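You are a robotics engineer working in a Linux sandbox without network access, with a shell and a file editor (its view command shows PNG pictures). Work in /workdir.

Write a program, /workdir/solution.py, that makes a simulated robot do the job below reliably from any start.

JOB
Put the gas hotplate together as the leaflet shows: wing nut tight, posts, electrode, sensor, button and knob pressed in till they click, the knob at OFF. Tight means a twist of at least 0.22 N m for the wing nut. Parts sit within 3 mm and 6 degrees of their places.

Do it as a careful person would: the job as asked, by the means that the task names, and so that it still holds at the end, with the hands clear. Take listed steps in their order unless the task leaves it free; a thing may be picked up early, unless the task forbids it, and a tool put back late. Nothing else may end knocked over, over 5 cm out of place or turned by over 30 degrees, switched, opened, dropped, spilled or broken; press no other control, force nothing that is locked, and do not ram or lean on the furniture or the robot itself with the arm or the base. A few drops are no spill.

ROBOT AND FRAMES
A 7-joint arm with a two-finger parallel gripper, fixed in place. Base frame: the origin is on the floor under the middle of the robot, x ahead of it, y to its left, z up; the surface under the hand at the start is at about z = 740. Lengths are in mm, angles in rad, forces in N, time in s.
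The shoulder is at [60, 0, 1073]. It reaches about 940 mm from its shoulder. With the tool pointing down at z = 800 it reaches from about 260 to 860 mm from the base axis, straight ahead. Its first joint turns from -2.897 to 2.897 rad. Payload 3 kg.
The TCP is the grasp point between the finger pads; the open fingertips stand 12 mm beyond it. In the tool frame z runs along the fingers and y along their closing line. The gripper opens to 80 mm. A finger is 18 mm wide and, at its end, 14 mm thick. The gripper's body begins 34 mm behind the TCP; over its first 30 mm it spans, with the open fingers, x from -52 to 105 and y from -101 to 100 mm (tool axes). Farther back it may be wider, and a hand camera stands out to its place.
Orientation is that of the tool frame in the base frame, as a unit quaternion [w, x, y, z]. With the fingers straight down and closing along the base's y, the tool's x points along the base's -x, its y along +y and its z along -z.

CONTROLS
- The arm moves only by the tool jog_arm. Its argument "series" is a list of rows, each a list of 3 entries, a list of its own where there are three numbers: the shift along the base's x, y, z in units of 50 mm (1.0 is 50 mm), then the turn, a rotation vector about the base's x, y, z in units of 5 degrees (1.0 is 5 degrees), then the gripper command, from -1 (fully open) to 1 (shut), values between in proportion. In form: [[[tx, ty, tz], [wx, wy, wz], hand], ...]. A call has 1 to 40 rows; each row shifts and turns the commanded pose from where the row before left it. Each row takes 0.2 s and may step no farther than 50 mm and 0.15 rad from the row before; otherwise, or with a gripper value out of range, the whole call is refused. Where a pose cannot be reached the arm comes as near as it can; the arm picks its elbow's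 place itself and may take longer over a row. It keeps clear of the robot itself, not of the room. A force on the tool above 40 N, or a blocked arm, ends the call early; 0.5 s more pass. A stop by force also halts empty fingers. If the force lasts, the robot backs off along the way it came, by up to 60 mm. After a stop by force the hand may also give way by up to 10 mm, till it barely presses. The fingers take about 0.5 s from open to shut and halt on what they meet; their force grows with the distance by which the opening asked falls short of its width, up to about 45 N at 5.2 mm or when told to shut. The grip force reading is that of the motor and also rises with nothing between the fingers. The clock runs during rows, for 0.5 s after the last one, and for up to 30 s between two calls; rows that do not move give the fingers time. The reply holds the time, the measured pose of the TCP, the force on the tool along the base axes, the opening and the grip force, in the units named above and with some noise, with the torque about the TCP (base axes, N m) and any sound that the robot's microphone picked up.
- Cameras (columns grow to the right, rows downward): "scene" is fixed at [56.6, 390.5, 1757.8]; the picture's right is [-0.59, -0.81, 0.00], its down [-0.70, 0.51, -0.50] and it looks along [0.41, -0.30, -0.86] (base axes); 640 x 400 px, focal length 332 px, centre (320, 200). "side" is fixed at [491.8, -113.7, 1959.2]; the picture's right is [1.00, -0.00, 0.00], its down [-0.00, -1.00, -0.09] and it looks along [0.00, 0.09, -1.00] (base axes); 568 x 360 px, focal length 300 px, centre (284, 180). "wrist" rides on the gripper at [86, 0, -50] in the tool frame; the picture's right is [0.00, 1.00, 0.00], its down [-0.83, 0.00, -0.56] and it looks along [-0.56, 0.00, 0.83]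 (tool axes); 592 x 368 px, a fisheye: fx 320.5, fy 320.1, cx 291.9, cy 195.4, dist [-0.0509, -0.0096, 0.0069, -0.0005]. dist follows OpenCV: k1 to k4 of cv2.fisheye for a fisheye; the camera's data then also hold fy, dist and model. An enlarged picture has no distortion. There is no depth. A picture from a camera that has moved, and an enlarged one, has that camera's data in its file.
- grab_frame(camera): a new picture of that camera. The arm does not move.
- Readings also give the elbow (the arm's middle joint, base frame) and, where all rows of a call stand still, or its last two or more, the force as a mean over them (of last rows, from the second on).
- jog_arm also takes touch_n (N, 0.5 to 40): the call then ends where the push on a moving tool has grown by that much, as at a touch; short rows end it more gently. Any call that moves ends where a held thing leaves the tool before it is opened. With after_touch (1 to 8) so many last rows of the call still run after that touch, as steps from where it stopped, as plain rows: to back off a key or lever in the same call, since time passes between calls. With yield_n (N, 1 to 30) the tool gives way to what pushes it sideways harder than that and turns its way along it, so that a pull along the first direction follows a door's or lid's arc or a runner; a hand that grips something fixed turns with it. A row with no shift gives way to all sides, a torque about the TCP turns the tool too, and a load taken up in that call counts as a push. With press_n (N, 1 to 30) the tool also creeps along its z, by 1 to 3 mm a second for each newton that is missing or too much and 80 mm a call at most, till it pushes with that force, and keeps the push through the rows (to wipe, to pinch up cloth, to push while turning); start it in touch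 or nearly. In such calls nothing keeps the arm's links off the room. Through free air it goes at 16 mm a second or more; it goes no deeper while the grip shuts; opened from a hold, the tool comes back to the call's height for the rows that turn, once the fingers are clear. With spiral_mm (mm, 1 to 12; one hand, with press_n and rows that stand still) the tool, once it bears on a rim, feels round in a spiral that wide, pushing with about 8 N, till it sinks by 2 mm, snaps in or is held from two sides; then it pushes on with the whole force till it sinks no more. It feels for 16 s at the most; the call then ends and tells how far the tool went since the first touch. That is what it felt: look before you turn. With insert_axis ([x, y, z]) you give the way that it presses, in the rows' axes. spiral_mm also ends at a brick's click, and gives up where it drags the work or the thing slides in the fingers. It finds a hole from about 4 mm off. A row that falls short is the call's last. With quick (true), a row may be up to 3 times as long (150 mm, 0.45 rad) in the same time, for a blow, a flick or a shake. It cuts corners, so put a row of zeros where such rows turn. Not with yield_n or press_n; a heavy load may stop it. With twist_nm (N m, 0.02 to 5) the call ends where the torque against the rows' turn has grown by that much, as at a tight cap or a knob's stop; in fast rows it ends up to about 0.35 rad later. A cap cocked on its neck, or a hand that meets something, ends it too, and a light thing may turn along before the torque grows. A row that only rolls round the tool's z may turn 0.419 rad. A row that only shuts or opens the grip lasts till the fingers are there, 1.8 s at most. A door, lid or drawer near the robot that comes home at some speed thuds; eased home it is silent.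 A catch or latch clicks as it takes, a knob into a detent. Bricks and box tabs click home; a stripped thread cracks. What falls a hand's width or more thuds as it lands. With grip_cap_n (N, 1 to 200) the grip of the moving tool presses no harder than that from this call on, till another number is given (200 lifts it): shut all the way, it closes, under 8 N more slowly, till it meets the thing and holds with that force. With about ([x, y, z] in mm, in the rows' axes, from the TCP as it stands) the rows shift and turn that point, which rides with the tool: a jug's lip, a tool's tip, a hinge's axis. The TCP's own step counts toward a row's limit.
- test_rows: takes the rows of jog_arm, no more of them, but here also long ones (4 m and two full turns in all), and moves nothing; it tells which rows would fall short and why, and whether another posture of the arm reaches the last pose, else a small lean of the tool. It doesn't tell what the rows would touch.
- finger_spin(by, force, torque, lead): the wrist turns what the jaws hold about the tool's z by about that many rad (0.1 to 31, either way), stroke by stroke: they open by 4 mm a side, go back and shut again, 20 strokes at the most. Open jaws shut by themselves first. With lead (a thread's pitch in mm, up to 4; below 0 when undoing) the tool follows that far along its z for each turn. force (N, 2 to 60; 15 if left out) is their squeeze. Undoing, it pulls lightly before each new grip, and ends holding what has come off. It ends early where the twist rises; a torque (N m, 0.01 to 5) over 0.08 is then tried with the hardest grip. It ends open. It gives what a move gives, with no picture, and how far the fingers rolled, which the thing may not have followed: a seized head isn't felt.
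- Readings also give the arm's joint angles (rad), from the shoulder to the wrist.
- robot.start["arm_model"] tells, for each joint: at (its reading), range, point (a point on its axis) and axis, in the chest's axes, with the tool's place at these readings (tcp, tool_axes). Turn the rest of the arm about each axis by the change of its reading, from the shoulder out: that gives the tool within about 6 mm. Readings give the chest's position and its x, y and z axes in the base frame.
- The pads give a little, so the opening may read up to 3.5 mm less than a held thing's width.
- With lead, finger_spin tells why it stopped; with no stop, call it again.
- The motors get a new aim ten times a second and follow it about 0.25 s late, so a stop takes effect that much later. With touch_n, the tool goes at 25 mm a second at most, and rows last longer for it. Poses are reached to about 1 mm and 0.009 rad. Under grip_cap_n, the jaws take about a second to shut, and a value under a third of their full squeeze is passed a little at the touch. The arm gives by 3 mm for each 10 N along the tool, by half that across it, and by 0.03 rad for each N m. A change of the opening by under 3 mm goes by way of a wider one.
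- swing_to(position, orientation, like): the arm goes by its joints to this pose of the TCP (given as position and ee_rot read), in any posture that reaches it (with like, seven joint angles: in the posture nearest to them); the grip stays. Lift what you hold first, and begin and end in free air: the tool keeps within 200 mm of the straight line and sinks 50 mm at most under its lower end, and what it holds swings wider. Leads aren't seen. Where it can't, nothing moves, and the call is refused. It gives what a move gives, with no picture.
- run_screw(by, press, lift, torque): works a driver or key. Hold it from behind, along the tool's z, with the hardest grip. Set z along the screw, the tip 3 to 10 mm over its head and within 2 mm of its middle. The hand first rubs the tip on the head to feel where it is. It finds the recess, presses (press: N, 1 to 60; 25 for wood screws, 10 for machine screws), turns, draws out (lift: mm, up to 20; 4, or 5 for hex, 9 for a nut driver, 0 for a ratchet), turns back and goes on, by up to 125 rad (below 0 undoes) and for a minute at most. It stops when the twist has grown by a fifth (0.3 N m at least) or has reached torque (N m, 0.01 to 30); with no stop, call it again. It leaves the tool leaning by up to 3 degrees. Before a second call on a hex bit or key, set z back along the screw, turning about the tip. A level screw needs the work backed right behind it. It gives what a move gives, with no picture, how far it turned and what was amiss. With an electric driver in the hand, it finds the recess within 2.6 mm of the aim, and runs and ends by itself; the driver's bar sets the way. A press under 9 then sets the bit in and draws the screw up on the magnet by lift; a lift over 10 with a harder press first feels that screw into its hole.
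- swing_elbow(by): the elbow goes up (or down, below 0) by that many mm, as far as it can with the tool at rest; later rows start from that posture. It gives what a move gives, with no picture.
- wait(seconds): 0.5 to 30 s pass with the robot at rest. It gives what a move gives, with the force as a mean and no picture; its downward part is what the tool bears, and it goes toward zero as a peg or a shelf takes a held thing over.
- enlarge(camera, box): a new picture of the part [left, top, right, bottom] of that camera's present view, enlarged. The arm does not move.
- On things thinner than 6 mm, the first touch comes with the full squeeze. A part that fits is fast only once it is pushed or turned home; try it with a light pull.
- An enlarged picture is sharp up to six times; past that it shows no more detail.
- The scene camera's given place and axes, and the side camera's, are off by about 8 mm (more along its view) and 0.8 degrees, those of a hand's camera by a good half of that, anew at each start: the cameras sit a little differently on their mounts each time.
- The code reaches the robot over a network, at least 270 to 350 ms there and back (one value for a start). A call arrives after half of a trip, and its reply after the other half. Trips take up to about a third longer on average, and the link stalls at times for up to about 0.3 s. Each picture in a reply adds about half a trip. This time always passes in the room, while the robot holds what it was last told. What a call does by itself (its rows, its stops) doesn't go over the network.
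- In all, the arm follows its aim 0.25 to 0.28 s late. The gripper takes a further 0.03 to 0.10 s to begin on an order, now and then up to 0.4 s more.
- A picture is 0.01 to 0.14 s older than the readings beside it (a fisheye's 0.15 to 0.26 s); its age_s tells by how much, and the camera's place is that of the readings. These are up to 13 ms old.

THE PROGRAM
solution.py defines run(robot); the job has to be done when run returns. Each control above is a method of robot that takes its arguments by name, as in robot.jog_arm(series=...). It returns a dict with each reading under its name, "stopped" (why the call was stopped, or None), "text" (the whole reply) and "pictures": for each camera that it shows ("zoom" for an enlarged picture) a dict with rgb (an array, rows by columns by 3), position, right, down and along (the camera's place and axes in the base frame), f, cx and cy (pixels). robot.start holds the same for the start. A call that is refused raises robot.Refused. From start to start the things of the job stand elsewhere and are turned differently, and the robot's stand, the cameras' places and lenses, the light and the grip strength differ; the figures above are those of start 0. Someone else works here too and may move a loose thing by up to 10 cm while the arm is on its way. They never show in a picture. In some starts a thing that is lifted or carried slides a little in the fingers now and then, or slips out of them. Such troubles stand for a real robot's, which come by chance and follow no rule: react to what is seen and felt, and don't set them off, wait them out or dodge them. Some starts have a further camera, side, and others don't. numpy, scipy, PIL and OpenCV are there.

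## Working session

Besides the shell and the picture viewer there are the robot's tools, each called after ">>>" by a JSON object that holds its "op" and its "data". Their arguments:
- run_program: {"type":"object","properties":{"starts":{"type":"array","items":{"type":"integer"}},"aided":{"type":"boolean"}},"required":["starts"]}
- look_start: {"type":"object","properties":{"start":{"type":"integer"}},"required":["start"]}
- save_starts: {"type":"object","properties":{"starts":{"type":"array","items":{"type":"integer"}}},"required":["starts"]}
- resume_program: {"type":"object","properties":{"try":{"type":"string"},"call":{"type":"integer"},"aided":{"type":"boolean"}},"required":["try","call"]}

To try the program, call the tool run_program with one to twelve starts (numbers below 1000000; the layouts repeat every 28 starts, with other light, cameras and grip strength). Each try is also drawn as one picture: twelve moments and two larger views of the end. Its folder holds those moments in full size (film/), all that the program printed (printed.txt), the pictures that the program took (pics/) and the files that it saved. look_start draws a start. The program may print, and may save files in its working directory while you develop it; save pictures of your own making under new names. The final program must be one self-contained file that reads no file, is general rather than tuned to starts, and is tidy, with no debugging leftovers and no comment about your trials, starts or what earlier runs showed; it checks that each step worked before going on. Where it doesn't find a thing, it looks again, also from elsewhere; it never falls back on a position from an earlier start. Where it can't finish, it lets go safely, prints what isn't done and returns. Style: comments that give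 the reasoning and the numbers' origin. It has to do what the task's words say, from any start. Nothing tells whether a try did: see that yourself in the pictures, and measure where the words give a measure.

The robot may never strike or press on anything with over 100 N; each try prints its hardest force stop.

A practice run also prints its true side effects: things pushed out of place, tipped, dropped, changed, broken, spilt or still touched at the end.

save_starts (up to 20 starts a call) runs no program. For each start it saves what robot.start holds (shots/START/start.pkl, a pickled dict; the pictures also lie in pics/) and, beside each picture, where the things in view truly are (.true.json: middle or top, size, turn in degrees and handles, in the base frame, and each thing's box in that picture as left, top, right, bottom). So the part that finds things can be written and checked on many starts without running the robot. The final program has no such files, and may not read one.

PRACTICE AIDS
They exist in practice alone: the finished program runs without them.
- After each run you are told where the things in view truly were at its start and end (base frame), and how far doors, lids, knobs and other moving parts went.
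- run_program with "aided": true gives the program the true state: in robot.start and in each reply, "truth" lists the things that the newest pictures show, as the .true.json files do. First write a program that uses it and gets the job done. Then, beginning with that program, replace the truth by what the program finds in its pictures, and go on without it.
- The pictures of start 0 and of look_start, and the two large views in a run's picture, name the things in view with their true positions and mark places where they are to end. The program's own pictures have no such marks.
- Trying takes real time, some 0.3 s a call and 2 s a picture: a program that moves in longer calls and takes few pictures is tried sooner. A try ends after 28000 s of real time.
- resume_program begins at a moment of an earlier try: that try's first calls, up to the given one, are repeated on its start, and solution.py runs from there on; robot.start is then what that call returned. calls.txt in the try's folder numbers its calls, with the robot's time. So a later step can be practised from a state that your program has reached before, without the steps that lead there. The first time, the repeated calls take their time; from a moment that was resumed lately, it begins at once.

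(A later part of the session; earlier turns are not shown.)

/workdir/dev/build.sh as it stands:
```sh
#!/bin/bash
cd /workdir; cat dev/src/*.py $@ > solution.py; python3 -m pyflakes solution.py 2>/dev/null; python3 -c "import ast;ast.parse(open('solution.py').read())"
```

```bash
cd /workdir; for s in 3930 38 24 26; do echo == $s; sed -n '/^mark/,$p' runs/054_start$s/log.txt | tr -s ' ' | cut -c1-190; done
```

```text
== 3930
mark: done
 [87 169s] set out 2 1
 [88 172s] swing [ 259. -294.6 865. ] err [ 0.2 -0.2 0.2] [0. 0.3 0.2] q [-10.5 1. -0.7 25.3 4. 10.4 3.2] dq [ 0.7 -0. -0.7 0. 0.1 -0. -0.1]
 [89 173s] go True [ 260.2 -293.8 840.1] err [-1. -1. 0.1] [-0. 0.1 0.2] q [-11.3 1.7 0.2 25.3 4.1 9.8 3.1]
 [90 173s] located button [-248. -0. 11.] 
 [90 173s] grasp button cost 10.2 tilt 30 open 44 
 [91 175s] go True [ 259.8 -293.9 840.5] err [-0.6 -0.9 -0.3] [ 0.1 0.1 -0. ] q [-11.3 1.7 0.2 25.3 4.1 9.8 3.1]
 [92 176s] go True [ 259.3 -293.6 863.7] err [-0.1 -1.2 1.5] [0.2 0.1 0.1] q [-11.3 1.1 0.1 25.3 3.9 10.4 3.3]
 [92 176s] set out 3 1
 [93 181s] swing [ 266.8 -252.4 864.7] err [-0.3 0.1 0.2] [0. 0.1 0. ] q [ -5.5 -1.3 -2.2 28.5 23.2 1.3 -25.5] dq [-0.9 0. 1. 0. -0.2 0.1 0.3]
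 [94 182s] go True [ 266.3 -253.2 815.8] err [ 0.2 0.9 -0.9] [0. 0.1 0. ] q [ -6. 0.7 -2.2 28. 25.2 2.8 -27.9]
 [95 182s] doubt 
button: the button has been moved
 [96 184s] go True [ 266.3 -253.1 815.9] err [ 0.2 0.8 -1. ] [0. 0.1 0. ] q [ -6. 0.6 -2.2 28. 25.2 2.8 -27.9]
 [97 186s] go True [ 266.7 -252.7 886.6] err [-0.2 0.4 -1.7] [0. 0.1 0. ] q [ -4.2 -2.3 -3.2 28.8 21.7 0.5 -23.8]
 [97 186s] set out 1 1
 [98 192s] swing [ 431.2 -367.4 999.3] err [ 0. -0. 0.3] [-0.2 -0. 0.1] q [ -6.9 -0.6 0. 24.1 -8.9 6.7 -14. ] dq [-0.2 0. 0.2 -0. 0.1 -0. -0. ]
 [99 192s] drum [ 441.4 -427.6 739.2] -45.09
 [99 192s] set out 2 1
 [100 195s] swing [ 299.6 -280.2 864.7] err [-0.1 0.2 0.5] [-0. -0.1 0.3] q [-8. 1.9 -0.3 24. -0.7 11.5 -0.8] dq [ 0.3 0. -0.3 -0. 0.1 -0. -0. ]
 [101 196s] go True [ 299.5 -279.4 840.3] err [ 0. -0.6 -0.1] [-0. -0. 0.1] q [-8. 2.4 -0.3 24.1 -0.8 10.9 -0.8]
 [102 196s] search button 20 0
 [102 196s] set out 1 1
 [103 198s] swing [ 296.9 -283.2 980.4] err [ 0. 0.4 -0.1] [ 0.1 0.4 -0. ] q [-7.9 -0.5 -0.6 23.4 -0.4 14.4 -0.5] dq [ 0.6 -0. -0.6 0. -0. -0.1 -0. ]
 [104 198s] search button 130 1
 [104 198s] set out 1 1
 [105 201s] swing [ 357.9 -228.7 840.6] err [-0.2 -0.2 -0.4] [-0.1 -0.2 -0.1] q [-6.8 2.6 0.2 23.7 0.2 11.1 0.2] dq [-0.1 0. 0.2 -0. -0.1 0.1 0.1]
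 [106 201s] located button [-242. 78. 11.] 
 [106 201s] grasp button cost 8.2 tilt 30 open 44 
 [107 203s] go True [ 357.6 -229.2 840.2] err [0.1 0.3 0. ] [ 0. -0.1 -0. ] q [-6.8 2.6 0.2 23.8 0.2 11. 0.2]
 [108 204s] go True [ 357.5 -229.1 864.6] err [0.2 0.2 0.6] [ 0.1 -0. 0.1] q [-6.8 2. 0.1 23.8 0.2 11.6 0.2]
 [108 204s] set out 2 1
 [109 206s] swing [ 325.7 -201.2 840.2] err [-0. -0.5 -0.3] [ 0.1 -0.2 -0.4] q [ -5.6 -0.2 0.4 28.3 -10.5 6.2 -6.1] dq [ 1.5 -0. -1.5 0. -0. 0.1 -0. ]
 [110 208s] go True [ 326. -202.6 814.4] err [-0.3 0.9 0.5] [ 0.1 -0.2 -0.1] q [ -5.7 0.8 0.3 27.9 -11.6 5.8 -5. ]
 [111 211s] go True [ 325.7 -201.4 760.1] err [-0. -0.3 -0.2] [ 0. -0.1 -0.1] q [ -5.5 3. -0.1 27. -13.6 5.4 -2.8]
 [112 212s] go True [ 325.7 -201.4 760.2] err [-0. -0.3 -0.3] [ 0. -0.1 -0.1] q [ -5.5 3. -0.1 27. -13.7 5.4 -2.8]
 [112 212s] held w 17.5
 [113 214s] go True [ 325.6 -202.1 785.3] err [ 0.1 0.4 -0.4] [ 0. -0.1 -0.1] q [ -5.6 2. 0. 27.5 -12.7 5.5 -3.8]
 [114 215s] go True [ 325.3 -200.9 861.2] err [ 0.4 -0.8 -1.3] [-0. -0.2 0.1] q [-5.4 -1.1 0.3 28.5 -9.6 6.5 -7. ]
 [114 215s] set out 1 1
 [115 217s] swing [ 295.5 -329.3 863.3] err [ 0.3 -0. 0.3] [-0. -0.2 0.2] q [-7.9 1.3 -0.1 25.1 -6.1 8.8 -5.8] dq [ 0.2 0. -0.1 -0. 0. 0. -0. ]
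 [116 219s] go True [ 296.5 -329.6 839.4] err [-0.7 0.3 -0.8] [-0.1 -0.1 -0.1] q [-7.9 1.9 -0.2 25. -6.4 8.3 -5.5]
 [117 222s] go False [ 294.8 -330. 821. ] err [ 1. 0.7 -5.1] [-0.1 -0.1 -0.1] q [-7.9 2.4 -0.3 25. -6.6 7.9 -5.2]
 [117 222s] lower 5.0 N gap 1.4 [-1.1 -0.3 1.5] w 17.5
 [118 224s] go False [ 294.9 -329.8 821. ] err [ 0.9 0.5 -6.1] [-0. -0.2 0.1] q [-7.9 2.4 -0.3 25. -6.6 7.9 -5.1]
 [118 224s] lower 8.0 N gap 1.4 [-3.2 0.2 2.8] w 17.5
 [119 226s] heard: snap
 [119 226s] go False [ 294. -329.7 819.2] err [ 1.8 0.4 -5. ] [0.1 0.1 0.2] q [-7.9 2.4 -0.4 25. -6.7 7.7 -5.1]
 [119 226s] lower 10.0 N gap -0.4 [-3. -2.2 6.2] w 17.5
 [120 228s] go True [ 294.7 -330. 819.9] err [-0.7 0.3 -0.7] [-0. -0. -0.1] q [-7.9 2.4 -0.4 25. -6.6 7.8 -5.1]
 [121 230s] go True [ 296.7 -329.6 872.7] err [-2.7 -0.1 1.5] [-0. -0. -0.1] q [-7.8 1. -0.2 25.2 -5.9 8.9 -6. ]
 [121 230s] set out 1 1
 [122 232s] swing [ 445.4 -372.4 999.5] err [-0.1 -0.1 0.1] [ 0.1 -0.2 -0. ] q [ -6.8 0.5 0.6 22.4 -7.7 9.4 -11.7] dq [-0.8 -0. 0.8 -0. -0.1 0.1 0. ]
 [123 232s] drum [ 441.4 -427.6 739.2] -45.09
button: done
 [124 234s] go True [ 444.6 -370.6 1099.6] err [ 0.7 -1.9 -0. ] [ 0.1 0.1 -0. ] q [ -6.5 -0.8 0.6 21.5 -6.7 11.2 -13.3]
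 [124 234s] end cpu 30 mem 229
== 38
mark: done
 [89 170s] set out 2 1
 [90 172s] swing [ 257.9 -295.3 865.5] err [ 0.7 -0.2 -0.3] [0. 0. 0.2] q [-10.7 1. -0.5 25.3 3.9 10.5 3.3] dq [ 0.5 -0. -0.5 0. 0.1 0. -0. ]
 [91 173s] go True [ 258.1 -295.1 840.5] err [ 0.5 -0.4 -0.3] [-0. 0.1 0.2] q [-10.7 1.7 -0.5 25.3 4.2 9.9 3. ]
 [92 173s] located button [-248. 1. 11.] 
 [92 173s] grasp button cost 10.2 tilt 30 open 44 
 [93 176s] go True [ 258. -295.1 840.6] err [ 0.6 -0.4 -0.4] [-0. 0.1 0.2] q [-10.7 1.7 -0.5 25.3 4.2 9.9 3. ]
 [93 176s] set out 4 1
 [94 180s] swing [ 266. -252.5 889.9] err [ 0.5 0.3 -0. ] [-0.1 0. 0.1] q [ -4.3 -2.5 -2.9 28.9 21.2 0.4 -23.2] dq [-0.6 0. 0.7 0.1 -0.4 0.1 0.6]
 [95 182s] go True [ 265. -252. 812.1] err [ 1.5 -0.2 2.8] [-0.1 0. -0. ] q [ -6.1 0.8 -2.2 28. 25.2 2.9 -28.1]
 [97 185s] go True [ 263.9 -252.6 759.8] err [2.6 0.4 0.1] [-0.1 0. 0.1] q [ -6. 2.9 -2.5 27.5 26.2 4.5 -29. ]
 [98 187s] go True [ 263.8 -252.5 759.8] err [2.7 0.3 0.1] [-0.1 0. 0.1] q [ -6. 2.9 -2.5 27.5 26.2 4.5 -29. ]
 [98 187s] held w 17.9
 [99 189s] go True [ 266.3 -251.5 785.6] err [ 0.2 -0.7 -0.7] [-0.2 -0.1 0.1] q [ -5.9 1.8 -2.5 27.8 25.8 3.7 -28.6]
 [100 190s] go True [ 266.3 -254.5 858.5] err [0.2 2.3 1.4] [-0.2 -0.1 0.1] q [ -5.6 -1.1 -2.3 28.4 23.4 1.5 -25.7]
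 [100 190s] set out 1 1
 [101 194s] swing [ 294. -332.7 863.5] err [-0.2 0.6 0. ] [-0.1 0.1 0.3] q [-10.1 1. -0.9 25.6 7.4 8.1 -24.8] dq [ 0.8 0. -0.8 -0. 0.1 0.1 -0. ]
 [102 195s] go True [ 293. -332.8 839. ] err [ 0.8 0.7 -0.5] [-0.1 -0. -0.1] q [-10. 1.7 -0.9 25.5 7.8 7.7 -25.5]
 [103 199s] go False [ 292.8 -332.3 820.7] err [ 1. 0.2 -4.9] [-0.1 -0. -0.1] q [-10.6 2.2 -0.3 25.4 8.1 7.3 -25.8]
 [103 199s] lower 5.0 N gap 1.2 [0.8 0.1 2.3] w 17.9
 [104 201s] go False [ 292.5 -332.1 820.3] err [ 1.3 0. -5.5] [-0.1 0.1 -0. ] q [-10.6 2.2 -0.3 25.4 8.1 7.3 -25.9]
 [104 201s] lower 8.0 N gap 0.8 [-0.4 -0.1 6. ] w 17.9
 [105 203s] heard: snap
 [105 203s] go False [ 292.7 -332.3 819.6] err [ 1.1 0.2 -5.4] [ 0.3 0. -0.1] q [-10.6 2.2 -0.3 25.4 8.1 7.2 -25.9]
 [105 203s] lower 10.0 N gap 0.1 [-2.6 -1.6 3.4] w 17.9
 [106 204s] go True [ 292.7 -332.3 819.6] err [0. 0. 0.] [ 0. 0. -0.1] q [-10.6 2.2 -0.3 25.4 8.1 7.2 -25.9]
 [107 206s] go True [ 293.3 -330.3 874.1] err [-0.6 -2. 0.5] [0. 0. 0.] q [-10.5 0.6 -0.5 25.7 7.1 8.2 -24.6]
 [107 206s] set out 1 1
 [108 210s] swing [ 431.4 -368.2 999.8] err [-0.3 -0.2 -0. ] [ 0. -0.1 0.1] q [ -8.1 -0.6 1.2 24.1 -8.9 6.7 -14. ] dq [-1.3 0. 1.3 0. 0.1 -0. -0.1]
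 [109 210s] drum [ 441.3 -428.5 739.5] -44.98
button: done
 [110 212s] go True [ 431.8 -370.2 1099.3] err [-0.7 1.8 0.5] [-0.1 0. -0.1] q [ -7.6 -2.1 1. 23.3 -6.9 8.4 -16.4]
 [110 212s] end cpu 29 mem 229
== 24
mark: done
 [87 176s] set out 1 1
 [88 180s] swing [ 261.8 -285.5 839.9] err [-0.1 -0.4 0.3] [ 0.2 0.2 -0.1] q [-10.8 1.6 -0.2 25.5 4.3 9.7 3. ] dq [ 0.2 -0. -0.2 0. 0.1 -0. -0.1]
 [89 180s] located button [-253. 59. 11.] 
 [89 180s] grasp button cost 9.9 tilt 20 open 44 
 [90 182s] go True [ 261.5 -285.8 840.2] err [ 0.2 -0.1 0. ] [ 0.1 0.1 -0. ] q [-10.8 1.6 -0.2 25.5 4.3 9.7 3.1]
 [90 182s] set out 3 1
 [91 186s] swing [ 291.3 -262.9 864.3] err [ 0. -0.1 0.1] [-0.1 -0.2 -0.1] q [-11.7 -1.2 2.1 29.1 -11.9 1.9 -13.7] dq [ 0. -0. -0. 0. 0.2 0. -0.2]
 [92 188s] go True [ 269.9 -243.1 814.3] err [-0.8 0.2 0.1] [0.1 0.1 0.1] q [-12.2 0.7 2.1 28.3 -18.4 2.1 -7.6]
 [94 191s] go True [ 269.4 -242.8 759.4] err [-0.3 -0.1 -0. ] [0. 0. 0.] q [-12.7 3. 2.9 27.2 -21.4 3.2 -4.5]
 [95 193s] go True [ 269.1 -242.7 759.2] err [-0. -0.2 0.2] [0. 0. 0.] q [-12.7 3.1 2.9 27.2 -21.4 3.2 -4.5]
 [95 193s] held w 17.9
 [96 194s] go True [ 268.4 -242.9 784.9] err [ 0.7 -0. -0.5] [ 0.1 -0.1 0.1] q [-12.6 2. 2.7 27.7 -20.3 2.7 -5.6]
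 [97 196s] go True [ 290.6 -262.3 859.9] err [ 0.7 -0.7 -0.5] [ 0.1 -0.1 0.1] q [-12. -1. 2.3 29. -12.7 1.8 -13. ]
 [97 196s] set out 1 1
 [98 198s] swing [ 261. -365.7 862.9] err [-0.2 -0.1 -0. ] [-0. 0.1 -0.1] q [-10. 0.9 0.1 25.7 -5.5 6.7 -7.9] dq [ 0.1 -0. -0.1 0. 0. -0. -0.1]
 [99 200s] go True [ 260.9 -365.5 838.6] err [-0.1 -0.3 -0.7] [-0.1 0.1 -0.3] q [-10. 1.6 -0.1 25.7 -6. 6.1 -7.4]
 [100 204s] go False [ 260.3 -366. 825.1] err [ 0.5 0.2 -9.9] [-0.1 0.1 -0.3] q [-9.9 2. -0.2 25.6 -6.3 5.8 -7.2]
 [100 204s] lower 5.0 N gap 6.2 [-0.9 0.8 1.2] w 17.8
 [101 206s] go False [ 260. -365.9 820.4] err [ 0.8 0.1 -6.2] [-0.2 -0.1 0.4] q [-9.9 2.1 -0.2 25.6 -6.3 5.8 -7. ]
 [101 206s] lower 8.0 N gap 1.5 [-1.9 -0.3 0.9] w 18.0
 [102 207s] go False [ 260.3 -366. 820.2] err [ 0.5 0.2 -6.7] [-0.1 -0.4 0.4] q [-9.9 2.1 -0.2 25.5 -6.3 5.9 -7. ]
 [102 207s] lower 10.0 N gap 1.3 [-2.9 0.8 4.1] w 17.8
 [103 209s] go True [ 260.1 -365.9 820.3] err [ 0.2 -0.1 -0.1] [ 0.1 0.1 -0.1] q [-9.9 2.1 -0.2 25.5 -6.3 5.8 -7. ]
 [104 211s] go True [ 261.3 -365.7 874.7] err [-1. -0.3 0.5] [ 0.2 0.2 -0.3] q [-9.8 0.6 -0.1 25.7 -5.3 7. -8.1]
 [105 213s] go True [ 261.2 -365.9 874.5] err [-0.9 -0.1 0.7] [ 0.2 0.2 -0.3] q [-9.8 0.6 -0.1 25.7 -5.3 7. -8.1]
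 [105 213s] set out 2 1
 [106 215s] swing [ 260.7 -365.8 869.2] err [-0. -0. -0.7] [0.1 0.3 0.2] q [-10.3 0.2 -0.4 26.8 0.1 4.4 -8.1] dq [ 0.4 -0. -0.4 0. 0.1 -0.1 -0. ]
 [107 216s] go True [ 260.8 -365.9 843.2] err [-0.1 0.1 0.3] [ 0. 0.2 -0. ] q [-10.3 1. -0.4 26.7 0.2 3.6 -8.2]
 [108 220s] heard: snap
 [108 220s] go False [ 260.2 -365.7 827. ] err [ 0.5 -0.1 -13.5] [ 0.1 0.2 -0. ] q [-10.3 1.5 -0.4 26.7 0.3 3.1 -8.3]
 [108 220s] lower 10.0 N gap -0.5 [-1.5 0.7 5.4] w 0.0
 [109 223s] go True [ 260.4 -366. 837.9] err [-0.2 0.3 1.1] [-0.1 0. -0. ] q [-10.2 1.2 -0.4 26.7 0.2 3.5 -8.2]
 [110 224s] go True [ 260.2 -366.1 863.2] err [0. 0.4 0.8] [-0.1 0. -0. ] q [-10.2 0.4 -0.5 26.8 0.1 4.2 -8.2]
 [110 224s] set out 1 1
 [111 226s] swing [ 410.6 -408.9 999.8] err [ 0. 0.2 -0.2] [ 0.2 -0.1 0.1] q [ -8. 0.4 0.8 22.7 -8.1 8.8 -12.2] dq [-1. 0. 1. -0. -0.1 0.1 0.1]
 [112 226s] drum [ 406.8 -463.7 739.3] -44.97
button: done
 [113 229s] go True [ 411.1 -408.2 1099.6] err [-0.5 -0.5 -0. ] [ 0.1 0.1 -0. ] q [ -7.8 -0.9 0.7 21.8 -6.8 10.5 -14. ]
 [113 229s] end cpu 29 mem 229
== 26
mark: done
 [88 174s] set out 1 1
 [89 178s] swing [376. 10. 840.] err [-0.4 -0. 0.2] [-0. -0. -0.1] q [-0.4 1.3 0.6 25.8 0.1 10.3 0.2] dq [-0.6 0. 0.6 -0. -0.1 0. 0. ]
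 [90 178s] located button [-247. 108. 10.] 
 [90 178s] grasp button cost 10.4 tilt 30 open 44 
 [91 180s] go True [376.1 9.8 840.1] err [-0.5 0.2 0.1] [-0.1 -0. 0.1] q [-0.4 1.3 0.6 25.7 0.1 10.3 0.2]
 [91 180s] set out 2 1
 [92 182s] swing [331.7 10.2 840.3] err [ 0.5 0.3 -0.4] [-0.1 -0. -0.3] q [-0.7 -1.2 2.9 29.3 -6.9 7. -4.8] dq [-0. -0.1 0. 0. 0. -0. -0.1]
 [93 183s] go True [332.2 10.6 814.8] err [-0. -0.1 0.1] [-0.1 0.1 -0. ] q [-0.9 0. 2.8 29. -8.2 6.6 -3.6]
 [95 187s] go True [331.5 9.8 760.7] err [ 0.7 0.7 -0.8] [-0.2 -0. -0.1] q [ -0.9 2.5 2.2 28.1 -11. 6.1 -1.1]
 [96 189s] go True [331.3 9.7 760.4] err [ 0.9 0.8 -0.5] [-0.2 0.1 -0. ] q [ -0.9 2.5 2.2 28.1 -11.1 6. -1. ]
 [96 189s] held w 17.9
 [97 190s] go True [331.7 10.5 786. ] err [ 0.5 0. -1.1] [-0.2 0.1 -0. ] q [-1. 1.4 2.5 28.5 -9.8 6.2 -2.2]
 [98 192s] go True [331.9 10.3 860.7] err [ 0.3 0.2 -0.8] [-0.2 -0.1 0. ] q [-0.4 -2.1 2.9 29.4 -5.9 7.5 -5.7]
 [98 192s] set out 1 1
 [99 194s] swing [ 406.2 -131.8 864.9] err [ 0.1 0.3 -0.1] [-0.3 -0.1 0. ] q [-3. 1.2 0.4 25. -3. 10.1 -3. ] dq [-0.4 0. 0.4 -0. -0. 0. -0. ]
 [100 196s] go True [ 406.8 -131.3 840.1] err [-0.5 -0.2 -0.3] [-0.3 -0.1 -0.2] q [-3. 1.8 0.3 25. -3.2 9.5 -2.8]
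 [101 200s] go False [ 406.3 -132.3 821.4] err [-0. 0.8 -4.3] [-0.3 -0.1 -0.2] q [-3. 2.3 0.2 25. -3.4 9. -2.7]
 [101 200s] lower 5.0 N gap 0.6 [-0.6 -0.6 -0.3] w 17.8
 [102 202s] go False [ 406.1 -132.1 821.3] err [ 0.2 0.6 -5.2] [ 0.2 0.1 -0.1] q [-2.9 2.3 0.2 25. -3.4 8.9 -2.6]
 [102 202s] lower 8.0 N gap 0.5 [-1.4 -1.2 3.7] w 17.8
 [103 204s] heard: snap
 [103 204s] go False [ 405.4 -132.7 819.5] err [ 0.9 1.2 -4.1] [ 0.1 -0.1 -0.1] q [-2.9 2.4 0.2 25. -3.4 9. -2.6]
 [103 204s] lower 10.0 N gap -1.3 [-2.2 -0.2 6.2] w 17.8
 [104 206s] go True [ 405.9 -132.5 820.1] err [-0.5 -0.2 -0.6] [-0.2 -0.1 0.1] q [-2.9 2.4 0.2 25. -3.4 9. -2.6]
 [105 208s] go True [ 405.7 -130.3 872.2] err [-0.3 -2.4 2.3] [-0.2 -0. 0.1] q [-2.9 0.9 0.3 25. -3. 10.3 -3.1]
 [105 208s] set out 1 1
 [106 211s] swing [ 575.4 -59.7 1000. ] err [0.6 0.5 0.2] [0. 0.1 0.1] q [ 0.4 1.8 0.2 20.3 -5.1 13.2 -7.6] dq [-0.3 -0. 0.3 0. -0.1 0. 0.1]
 [107 211s] drum [579.5 -96.4 739.8] 0.29
button: done
 [108 213s] go True [ 574.7 -60.7 1101.4] err [ 1.3 1.5 -1.2] [-0.1 0.1 0.2] q [ 0.4 0.8 0.2 19. -4.8 15.3 -8.7]
 [108 213s] end cpu 30 mem 229
```

```bash
cd /workdir; dev/build.sh; python3 dev/unused.py; awk 'length>120' solution.py | wc -l; cp solution.py dev/final_c.py; rm -rf dev/src_c; cp -r dev/src dev/src_c; tail -12 solution.py; grep -n "open(\|pickle\|_wrap" solution.py | head
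```

```text
unused def run
undefined top self
0
                break
    return False


def run(robot):
    job = Assembly(robot)
    steps = leaflet_steps(job)
    while steps and achieve(job, *steps[0]):
        del steps[0]
    job.hand.rise(100)
    if steps:
        print("Not done:", ", ".join(name for name, _ in steps))
1682:        return best and best._replace(opening=self.room_to_open(world, best.pose, width))
1839:    def room_to_open(world, pose, width):
1932:        hand.release(self.room_to_open(self.scene.map(), hand.pose, width))
2362:        opening = self.mover.room_to_open(world, pose, HANDLE_WIDTH + 3)
```

>>> {"op": "run_program", "data": {"starts": [6002,6298,6575,6856,5057,5338,5620,5901]}}

```text
start 6002: the program ran to its end; ended at 1904 s after 796 calls; force stops 0; side effects: none; picture: runs/055_start6002/film.png
truly, at the start (base frame, mm): gas hotplate drum middle [415.0, -401.0, 784.0], turned -135.0 degrees; burner hub middle [439.0, -125.0, 754.0], turned -90.0 degrees; burner arm middle [140.0, -466.0, 747.0], turned 27.0 degrees; burner arm middle [274.0, -450.0, 751.0], turned -43.0 degrees; burner arm middle [180.0, -736.0, 747.0], turned -53.0 degrees; burner arm middle [201.0, -540.0, 762.0], turned -107.0 degrees; burner arm middle [347.0, -732.0, 751.0], turned -4.0 degrees; burner arm middle [396.0, -647.0, 754.0], turned -44.0 degrees; burner cover middle [656.0, 21.0, 745.0], turned -142.0 degrees; crepe plate middle [732.0, -145.0, 752.0], turned -138.0 degrees; wing nut middle [555.0, -35.0, 749.0], turned 78.0 degrees; plate post middle [194.0, -668.0, 788.0], turned -135.0 degrees; plate post middle [226.0, -700.0, 788.0], turned -135.0 degrees; plate post middle [258.0, -732.0, 788.0], turned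 -135.0 degrees; spark electrode middle [162.0, -636.0, 776.0], turned -135.0 degrees; flame sensor middle [131.0, -605.0, 776.0], turned -135.0 degrees
truly, at the end (base frame, mm): gas hotplate drum middle [415.0, -401.0, 784.0], turned -135.0 degrees; burner hub middle [442.0, -428.0, 776.0], turned -136.0 degrees; burner arm middle [457.0, -489.0, 791.0], turned -75.0 degrees; burner arm middle [486.0, -384.0, 791.0], turned 45.0 degrees; burner arm middle [426.0, -367.0, 791.0], turned 105.0 degrees; burner arm middle [396.0, -472.0, 791.0], turned -135.0 degrees; burner arm middle [380.0, -411.0, 791.0], turned 165.0 degrees; burner arm middle [503.0, -445.0, 791.0], turned -15.0 degrees; burner cover middle [442.0, -428.0, 808.0], turned 13.0 degrees; crepe plate middle [443.0, -429.0, 844.0], turned -136.0 degrees; plate post middle [525.0, -512.0, 802.0], turned -5.0 degrees; plate post middle [328.0, -458.0, 802.0], turned -120.0 degrees; plate post middle [473.0, -314.0, 802.0], turned -91.0 degrees; gas knob middle [337.0, -288.0, 811.0], turned -135.0 degrees; red spark button middle [295.0, -330.0, 809.0], turned -94.0 degrees; burner arm rest middle [267.0, -572.0, 750.0], turned 132.0 degrees
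survey: done
hub: done
burner arm 1: done
burner arm 2: done
burner arm 3: done
burner arm 4: the part slipped out of the fingers
burner arm 4: done
burner arm 5: done
burner arm 6: the part slipped out of the fingers
burner arm 6: done
cover: done
wing nut: done
electrode: the electrode has been moved
electrode: done
sensor: done
post: done
post: done
post: done
button: done
knob: done
clicks: done
plate: the part slipped out of the fingers
plate: done
clicks under the plate: done

start 6298: the program ran to its end; ended at 2274 s after 1066 calls; force stops 0; side effects: none; picture: runs/055_start6298/film.png
truly, at the start (base frame, mm): gas hotplate drum middle [541.0, -97.0, 784.0], turned -90.0 degrees; burner hub middle [349.0, 123.0, 754.0], turned 151.0 degrees; burner arm middle [471.0, -502.0, 747.0], turned -9.0 degrees; burner arm middle [735.0, -310.0, 747.0], turned 33.0 degrees; burner arm middle [528.0, -314.0, 762.0], turned -92.0 degrees; burner arm middle [723.0, -477.0, 747.0], turned 67.0 degrees; burner arm middle [368.0, -442.0, 747.0], turned 133.0 degrees; burner arm middle [663.0, -527.0, 747.0], turned 52.0 degrees; burner cover middle [338.0, 299.0, 745.0], turned -86.0 degrees; crepe plate middle [547.0, 303.0, 752.0], turned -91.0 degrees; wing nut middle [368.0, 207.0, 749.0], turned 53.0 degrees; plate post middle [558.0, -428.0, 788.0], turned -93.0 degrees; plate post middle [603.0, -430.0, 788.0], turned -93.0 degrees; plate post middle [648.0, -432.0, 788.0], turned -93.0 degrees; spark electrode middle [513.0, -426.0, 776.0], turned -93.0 degrees; flame sensor middle [468.0, -424.0, 776.0], turned -93.0 degrees
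truly, at the end (base frame, mm): gas hotplate drum middle [541.0, -96.0, 784.0], turned -90.0 degrees; burner hub middle [580.0, -96.0, 776.0], turned 151.0 degrees; burner arm middle [634.0, -64.0, 791.0], turned 30.0 degrees; burner arm middle [580.0, -33.0, 791.0], turned 90.0 degrees; burner arm middle [635.0, -127.0, 791.0], turned -30.0 degrees; burner arm middle [526.0, -128.0, 791.0], turned -150.0 degrees; burner arm middle [580.0, -159.0, 791.0], turned -90.0 degrees; burner arm middle [525.0, -64.0, 791.0], turned 150.0 degrees; burner cover middle [580.0, -96.0, 808.0], turned -146.0 degrees; crepe plate middle [582.0, -96.0, 844.0], turned -90.0 degrees; wing nut middle [580.0, -96.0, 823.0], turned -66.0 degrees; plate post middle [698.0, -95.0, 802.0], turned 56.0 degrees; plate post middle [521.0, -199.0, 802.0], turned -93.0 degrees; plate post middle [520.0, 6.0, 802.0], turned -33.0 degrees; gas knob middle [407.0, -72.0, 811.0], turned -91.0 degrees; red spark button middle [407.0, -132.0, 808.0], turned -114.0 degrees
survey: done
hub: there is no free way
hub: there is no free way
hub: there is no free way
hub: the hub was hard to reach, and has been taken to a handier place
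hub: done
burner arm 1: done
burner arm 2: done
burner arm 3: the part slipped out of the fingers
burner arm 3: done
burner arm 4: done
burner arm 5: done
burner arm 6: the part slipped out of the fingers
burner arm 6: the part slipped out of the fingers
burner arm 6: the fingers missed the burner arm
burner arm 6: the fingers missed the burner arm
burner arm 6: the part slipped out of the fingers
burner arm 6: done
cover: done
wing nut: done
electrode: done
sensor: done
post: done
post: done
post: done
button: done
knob: done
clicks: done
plate: done
clicks under the plate: done

start 6575: the program ran to its end; ended at 1387 s after 569 calls; force stops 0; side effects: none; picture: runs/055_start6575/film.png
truly, at the start (base frame, mm): gas hotplate drum middle [566.0, -106.0, 784.0], turned -88.0 degrees; burner hub middle [340.0, 121.0, 754.0], turned 66.0 degrees; burner arm middle [598.0, -355.0, 762.0], turned -136.0 degrees; burner arm middle [334.0, -280.0, 747.0], turned 107.0 degrees; burner arm middle [742.0, -307.0, 747.0], turned -23.0 degrees; burner arm middle [358.0, -376.0, 747.0], turned 31.0 degrees; burner arm middle [606.0, -525.0, 747.0], turned 26.0 degrees; burner arm middle [743.0, -418.0, 747.0], turned 96.0 degrees; burner cover middle [367.0, 433.0, 745.0], turned -174.0 degrees; crepe plate middle [577.0, 294.0, 752.0], turned -94.0 degrees; wing nut middle [336.0, 265.0, 749.0], turned -13.0 degrees; plate post middle [587.0, -444.0, 788.0], turned -90.0 degrees; plate post middle [632.0, -443.0, 788.0], turned -90.0 degrees; plate post middle [677.0, -443.0, 788.0], turned -90.0 degrees; spark electrode middle [542.0, -444.0, 776.0], turned -90.0 degrees; flame sensor middle [497.0, -444.0, 776.0], turned -90.0 degrees
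truly, at the end (base frame, mm): gas hotplate drum middle [566.0, -106.0, 784.0], turned -88.0 degrees; burner hub middle [604.0, -105.0, 776.0], turned 32.0 degrees; burner arm middle [606.0, -168.0, 791.0], turned -88.0 degrees; burner arm middle [603.0, -42.0, 791.0], turned 92.0 degrees; burner arm middle [551.0, -138.0, 791.0], turned -148.0 degrees; burner arm middle [660.0, -135.0, 791.0], turned -28.0 degrees; burner arm middle [659.0, -71.0, 791.0], turned 32.0 degrees; burner arm middle [549.0, -75.0, 791.0], turned 151.0 degrees; burner cover middle [604.0, -105.0, 808.0], turned 126.0 degrees; crepe plate middle [605.0, -105.0, 844.0], turned -89.0 degrees; plate post middle [722.0, -101.0, 802.0], turned 45.0 degrees; plate post middle [548.0, -208.0, 802.0], turned -90.0 degrees; plate post middle [542.0, -4.0, 802.0], turned -30.0 degrees; gas knob middle [431.0, -85.0, 811.0], turned -90.0 degrees; red spark button middle [432.0, -145.0, 808.0], turned -88.0 degrees; burner arm rest middle [545.0, -320.0, 750.0], turned 180.0 degrees
survey: done
hub: the hub was hard to reach, and has been taken to a handier place
hub: done
burner arm 1: done
burner arm 2: done
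burner arm 3: done
burner arm 4: done
burner arm 5: done
burner arm 6: done
cover: done
wing nut: done
electrode: done
sensor: done
post: done
post: done
post: done
button: done
knob: done
clicks: done
plate: done
clicks under the plate: done

start 6856: the program ran to its end; ended at 582 s after 312 calls; force stops 0; side effects: none; picture: runs/055_start6856/film.png
truly, at the start (base frame, mm): gas hotplate drum middle [379.0, -436.0, 784.0], turned -135.0 degrees; burner hub middle [405.0, -172.0, 754.0], turned 25.0 degrees; burner arm middle [93.0, -514.0, 751.0], turned 134.0 degrees; burner arm middle [117.0, -463.0, 747.0], turned 150.0 degrees; burner arm middle [222.0, -606.0, 762.0], turned -136.0 degrees; burner arm middle [347.0, -768.0, 747.0], turned -177.0 degrees; burner arm middle [9.0, -588.0, 747.0], turned 48.0 degrees; burner arm middle [224.0, -563.0, 760.0], turned 41.0 degrees; burner cover middle [633.0, 76.0, 745.0], turned -68.0 degrees; crepe plate middle [685.0, -207.0, 752.0], turned -137.0 degrees; wing nut middle [509.0, -115.0, 749.0], turned -88.0 degrees; plate post middle [148.0, -713.0, 788.0], turned -131.0 degrees; plate post middle [182.0, -743.0, 788.0], turned -131.0 degrees; plate post middle [215.0, -772.0, 788.0], turned -131.0 degrees; spark electrode middle [114.0, -684.0, 776.0], turned -131.0 degrees; flame sensor middle [80.0, -654.0, 776.0], turned -131.0 degrees
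truly, at the end (base frame, mm): gas hotplate drum middle [379.0, -436.0, 784.0], turned -135.0 degrees; burner hub middle [406.0, -463.0, 776.0], turned -14.0 degrees; burner arm middle [93.0, -514.0, 751.0], turned 134.0 degrees; burner arm middle [117.0, -463.0, 747.0], turned 150.0 degrees; burner arm middle [222.0, -606.0, 762.0], turned -136.0 degrees; burner arm middle [347.0, -768.0, 747.0], turned -177.0 degrees; burner arm middle [9.0, -588.0, 747.0], turned 48.0 degrees; burner arm middle [224.0, -563.0, 760.0], turned 41.0 degrees; burner cover middle [633.0, 76.0, 745.0], turned -68.0 degrees; crepe plate middle [685.0, -207.0, 752.0], turned -137.0 degrees; wing nut middle [509.0, -115.0, 749.0], turned -88.0 degrees; plate post middle [148.0, -713.0, 788.0], turned -131.0 degrees; plate post middle [182.0, -743.0, 788.0], turned -131.0 degrees; plate post middle [215.0, -772.0, 788.0], turned -131.0 degrees; spark electrode middle [114.0, -684.0, 776.0], turned -131.0 degrees; flame sensor middle [80.0, -654.0, 776.0], turned -131.0 degrees
survey: done
hub: the part slipped out of the fingers
hub: the hub is nowhere to be seen
Not done: hub, burner arm 1, burner arm 2, burner arm 3, burner arm 4, burner arm 5, burner arm 6, cover, wing nut, electrode, sensor, post, post, post, button, knob, clicks, plate, clicks under the plate

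start 5057: the program ran to its end; ended at 1283 s after 531 calls; force stops 0; side effects: none; picture: runs/055_start5057/film.png
truly, at the start (base frame, mm): gas hotplate drum middle [576.0, -140.0, 784.0], turned -90.0 degrees; burner hub middle [435.0, 91.0, 754.0], turned -93.0 degrees; burner arm middle [434.0, -401.0, 758.0], turned -18.0 degrees; burner arm middle [421.0, -481.0, 747.0], turned 71.0 degrees; burner arm middle [635.0, -384.0, 762.0], turned -94.0 degrees; burner arm middle [755.0, -314.0, 751.0], turned -164.0 degrees; burner arm middle [787.0, -388.0, 747.0], turned -170.0 degrees; burner arm middle [784.0, -462.0, 747.0], turned 152.0 degrees; burner cover middle [409.0, 408.0, 745.0], turned -60.0 degrees; crepe plate middle [632.0, 229.0, 752.0], turned -93.0 degrees; wing nut middle [368.0, 59.0, 749.0], turned -92.0 degrees; plate post middle [582.0, -514.0, 788.0], turned -95.0 degrees; plate post middle [627.0, -518.0, 788.0], turned -95.0 degrees; plate post middle [672.0, -522.0, 788.0], turned -95.0 degrees; spark electrode middle [537.0, -509.0, 776.0], turned -95.0 degrees; flame sensor middle [493.0, -505.0, 776.0], turned -95.0 degrees
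truly, at the end (base frame, mm): gas hotplate drum middle [577.0, -140.0, 784.0], turned -90.0 degrees; burner hub middle [615.0, -140.0, 776.0], turned -150.0 degrees; burner arm middle [669.0, -108.0, 791.0], turned 30.0 degrees; burner arm middle [670.0, -171.0, 791.0], turned -30.0 degrees; burner arm middle [615.0, -203.0, 791.0], turned -90.0 degrees; burner arm middle [560.0, -109.0, 791.0], turned 150.0 degrees; burner arm middle [561.0, -172.0, 791.0], turned -150.0 degrees; burner arm middle [615.0, -77.0, 791.0], turned 90.0 degrees; burner cover middle [615.0, -140.0, 808.0], turned -120.0 degrees; crepe plate middle [615.0, -140.0, 844.0], turned -90.0 degrees; plate post middle [733.0, -140.0, 802.0], turned -96.0 degrees; plate post middle [556.0, -242.0, 802.0], turned -125.0 degrees; plate post middle [556.0, -38.0, 802.0], turned -111.0 degrees; gas knob middle [442.0, -115.0, 811.0], turned -90.0 degrees; red spark button middle [442.0, -175.0, 809.0], turned -107.0 degrees; burner arm rest middle [595.0, -370.0, 750.0], turned 180.0 degrees
survey: done
hub: done
burner arm 1: done
burner arm 2: done
burner arm 3: done
burner arm 4: done
burner arm 5: done
burner arm 6: done
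cover: done
wing nut: the wing nut was hard to reach, and has been taken to a handier place
wing nut: done
electrode: done
sensor: done
post: done
post: done
post: done
button: done
knob: done
clicks: done
plate: done
clicks under the plate: done

start 5338: the program ran to its end; ended at 1449 s after 564 calls; force stops 0; side effects: none; picture: runs/055_start5338/film.png
truly, at the start (base frame, mm): gas hotplate drum middle [626.0, 10.0, 784.0], turned -90.0 degrees; burner hub middle [442.0, 204.0, 754.0], turned -101.0 degrees; burner arm middle [509.0, -203.0, 747.0], turned -170.0 degrees; burner arm middle [870.0, -182.0, 751.0], turned 166.0 degrees; burner arm middle [673.0, -227.0, 762.0], turned -90.0 degrees; burner arm middle [855.0, -329.0, 747.0], turned -33.0 degrees; burner arm middle [837.0, -81.0, 747.0], turned 87.0 degrees; burner arm middle [625.0, -424.0, 747.0], turned 52.0 degrees; burner cover middle [432.0, 491.0, 745.0], turned -162.0 degrees; crepe plate middle [688.0, 400.0, 752.0], turned -96.0 degrees; wing nut middle [490.0, 294.0, 749.0], turned -42.0 degrees; plate post middle [654.0, -328.0, 788.0], turned -90.0 degrees; plate post middle [699.0, -328.0, 788.0], turned -90.0 degrees; plate post middle [744.0, -328.0, 788.0], turned -90.0 degrees; spark electrode middle [609.0, -329.0, 776.0], turned -90.0 degrees; flame sensor middle [564.0, -329.0, 776.0], turned -90.0 degrees
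truly, at the end (base frame, mm): gas hotplate drum middle [626.0, 10.0, 784.0], turned -90.0 degrees; burner hub middle [665.0, 10.0, 776.0], turned -150.0 degrees; burner arm middle [610.0, -21.0, 791.0], turned -150.0 degrees; burner arm middle [665.0, 73.0, 791.0], turned 90.0 degrees; burner arm middle [665.0, -53.0, 791.0], turned -91.0 degrees; burner arm middle [611.0, 41.0, 791.0], turned 150.0 degrees; burner arm middle [720.0, -22.0, 791.0], turned -30.0 degrees; burner arm middle [719.0, 42.0, 791.0], turned 30.0 degrees; burner cover middle [665.0, 9.0, 808.0], turned 152.0 degrees; crepe plate middle [667.0, 9.0, 844.0], turned -90.0 degrees; wing nut middle [665.0, 10.0, 823.0], turned -81.0 degrees; plate post middle [783.0, 10.0, 802.0], turned -135.0 degrees; plate post middle [606.0, -92.0, 802.0], turned 74.0 degrees; plate post middle [606.0, 112.0, 802.0], turned 134.0 degrees; spark electrode middle [593.0, 10.0, 796.0], turned -165.0 degrees; flame sensor middle [701.0, -53.0, 796.0], turned -75.0 degrees
survey: done
hub: done
burner arm 1: done
burner arm 2: done
burner arm 3: done
burner arm 4: done
burner arm 5: done
burner arm 6: the burner arm has been moved
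burner arm 6: done
cover: done
wing nut: done
electrode: the electrode has been moved
electrode: done
sensor: done
post: done
post: done
post: done
button: done
knob: done
clicks: done
plate: done
clicks under the plate: done

start 5620: the program ran to its end; ended at 1599 s after 650 calls; force stops 0; side effects: none; picture: runs/055_start5620/film.png
truly, at the start (base frame, mm): gas hotplate drum middle [488.0, 493.0, 784.0], turned -45.0 degrees; burner hub middle [254.0, 551.0, 754.0], turned -42.0 degrees; burner arm middle [502.0, 219.0, 747.0], turned 125.0 degrees; burner arm middle [316.0, 313.0, 747.0], turned 127.0 degrees; burner arm middle [656.0, 404.0, 755.0], turned 44.0 degrees; burner arm middle [560.0, 213.0, 747.0], turned -29.0 degrees; burner arm middle [721.0, 376.0, 761.0], turned 27.0 degrees; burner arm middle [771.0, 493.0, 747.0], turned 87.0 degrees; burner cover middle [15.0, 696.0, 745.0], turned -163.0 degrees; crepe plate middle [249.0, 800.0, 752.0], turned -51.0 degrees; wing nut middle [164.0, 602.0, 749.0], turned 116.0 degrees; plate post middle [753.0, 199.0, 788.0], turned -21.0 degrees; plate post middle [769.0, 241.0, 788.0], turned -21.0 degrees; plate post middle [785.0, 283.0, 788.0], turned -21.0 degrees; spark electrode middle [736.0, 157.0, 776.0], turned -21.0 degrees; flame sensor middle [720.0, 115.0, 776.0], turned -21.0 degrees
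truly, at the end (base frame, mm): gas hotplate drum middle [488.0, 493.0, 784.0], turned -46.0 degrees; burner hub middle [516.0, 520.0, 776.0], turned -46.0 degrees; burner arm middle [577.0, 536.0, 791.0], turned 15.0 degrees; burner arm middle [499.0, 459.0, 791.0], turned -106.0 degrees; burner arm middle [560.0, 475.0, 791.0], turned -45.0 degrees; burner arm middle [472.0, 566.0, 791.0], turned 135.0 degrees; burner arm middle [533.0, 581.0, 791.0], turned 75.0 degrees; burner arm middle [455.0, 505.0, 791.0], turned -165.0 degrees; burner cover middle [516.0, 520.0, 808.0], turned 152.0 degrees; crepe plate middle [515.0, 520.0, 844.0], turned -46.0 degrees; wing nut middle [515.0, 520.0, 823.0], turned 18.0 degrees; plate post middle [599.0, 603.0, 802.0], turned 99.0 degrees; plate post middle [545.0, 406.0, 802.0], turned -36.0 degrees; plate post middle [402.0, 552.0, 802.0], turned 174.0 degrees; spark electrode middle [464.0, 470.0, 796.0], turned -157.0 degrees; flame sensor middle [585.0, 501.0, 796.0], turned -6.0 degrees
survey: done
hub: done
burner arm 1: done
burner arm 2: done
burner arm 3: done
burner arm 4: done
burner arm 5: done
burner arm 6: done
cover: done
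wing nut: done
electrode: done
sensor: done
post: done
post: done
post: done
button: done
knob: done
clicks: done
plate: done
clicks under the plate: done

start 5901: the program ran to its end; ended at 1488 s after 627 calls; force stops 1, the hardest at 40 N; side effects: none; picture: runs/055_start5901/film.png
truly, at the start (base frame, mm): gas hotplate drum middle [526.0, -40.0, 784.0], turned -90.0 degrees; burner hub middle [354.0, 148.0, 754.0], turned 100.0 degrees; burner arm middle [370.0, -265.0, 747.0], turned 62.0 degrees; burner arm middle [369.0, -400.0, 747.0], turned -172.0 degrees; burner arm middle [734.0, -219.0, 747.0], turned 2.0 degrees; burner arm middle [749.0, -114.0, 747.0], turned 30.0 degrees; burner arm middle [742.0, -386.0, 747.0], turned 117.0 degrees; burner arm middle [554.0, -458.0, 747.0], turned 159.0 degrees; burner cover middle [378.0, 514.0, 745.0], turned -72.0 degrees; crepe plate middle [591.0, 349.0, 752.0], turned -95.0 degrees; wing nut middle [410.0, 289.0, 749.0], turned -91.0 degrees; plate post middle [552.0, -389.0, 788.0], turned -91.0 degrees; plate post middle [597.0, -389.0, 788.0], turned -91.0 degrees; plate post middle [642.0, -390.0, 788.0], turned -91.0 degrees; spark electrode middle [507.0, -388.0, 776.0], turned -91.0 degrees; flame sensor middle [462.0, -387.0, 776.0], turned -91.0 degrees
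truly, at the end (base frame, mm): gas hotplate drum middle [527.0, -40.0, 784.0], turned -90.0 degrees; burner hub middle [566.0, -40.0, 776.0], turned 90.0 degrees; burner arm middle [621.0, -9.0, 791.0], turned 30.0 degrees; burner arm middle [565.0, -103.0, 791.0], turned -91.0 degrees; burner arm middle [620.0, -72.0, 791.0], turned -30.0 degrees; burner arm middle [511.0, -72.0, 791.0], turned -150.0 degrees; burner arm middle [511.0, -9.0, 791.0], turned 150.0 degrees; burner arm middle [566.0, 23.0, 791.0], turned 90.0 degrees; burner cover middle [565.0, -40.0, 808.0], turned -132.0 degrees; crepe plate middle [566.0, -41.0, 844.0], turned -90.0 degrees; wing nut middle [565.0, -40.0, 823.0], turned 168.0 degrees; plate post middle [683.0, -40.0, 802.0], turned -91.0 degrees; plate post middle [506.0, -142.0, 802.0], turned -45.0 degrees; plate post middle [506.0, 62.0, 802.0], turned -16.0 degrees; gas knob middle [392.0, -15.0, 811.0], turned -91.0 degrees; red spark button middle [392.0, -75.0, 809.0], turned 151.0 degrees
survey: done
hub: done
burner arm 1: done
burner arm 2: done
burner arm 3: done
burner arm 4: done
burner arm 5: done
burner arm 6: done
cover: done
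wing nut: done
electrode: done
sensor: done
post: done
post: done
post: done
button: done
knob: done
clicks: done
plate: done
clicks under the plate: done
```

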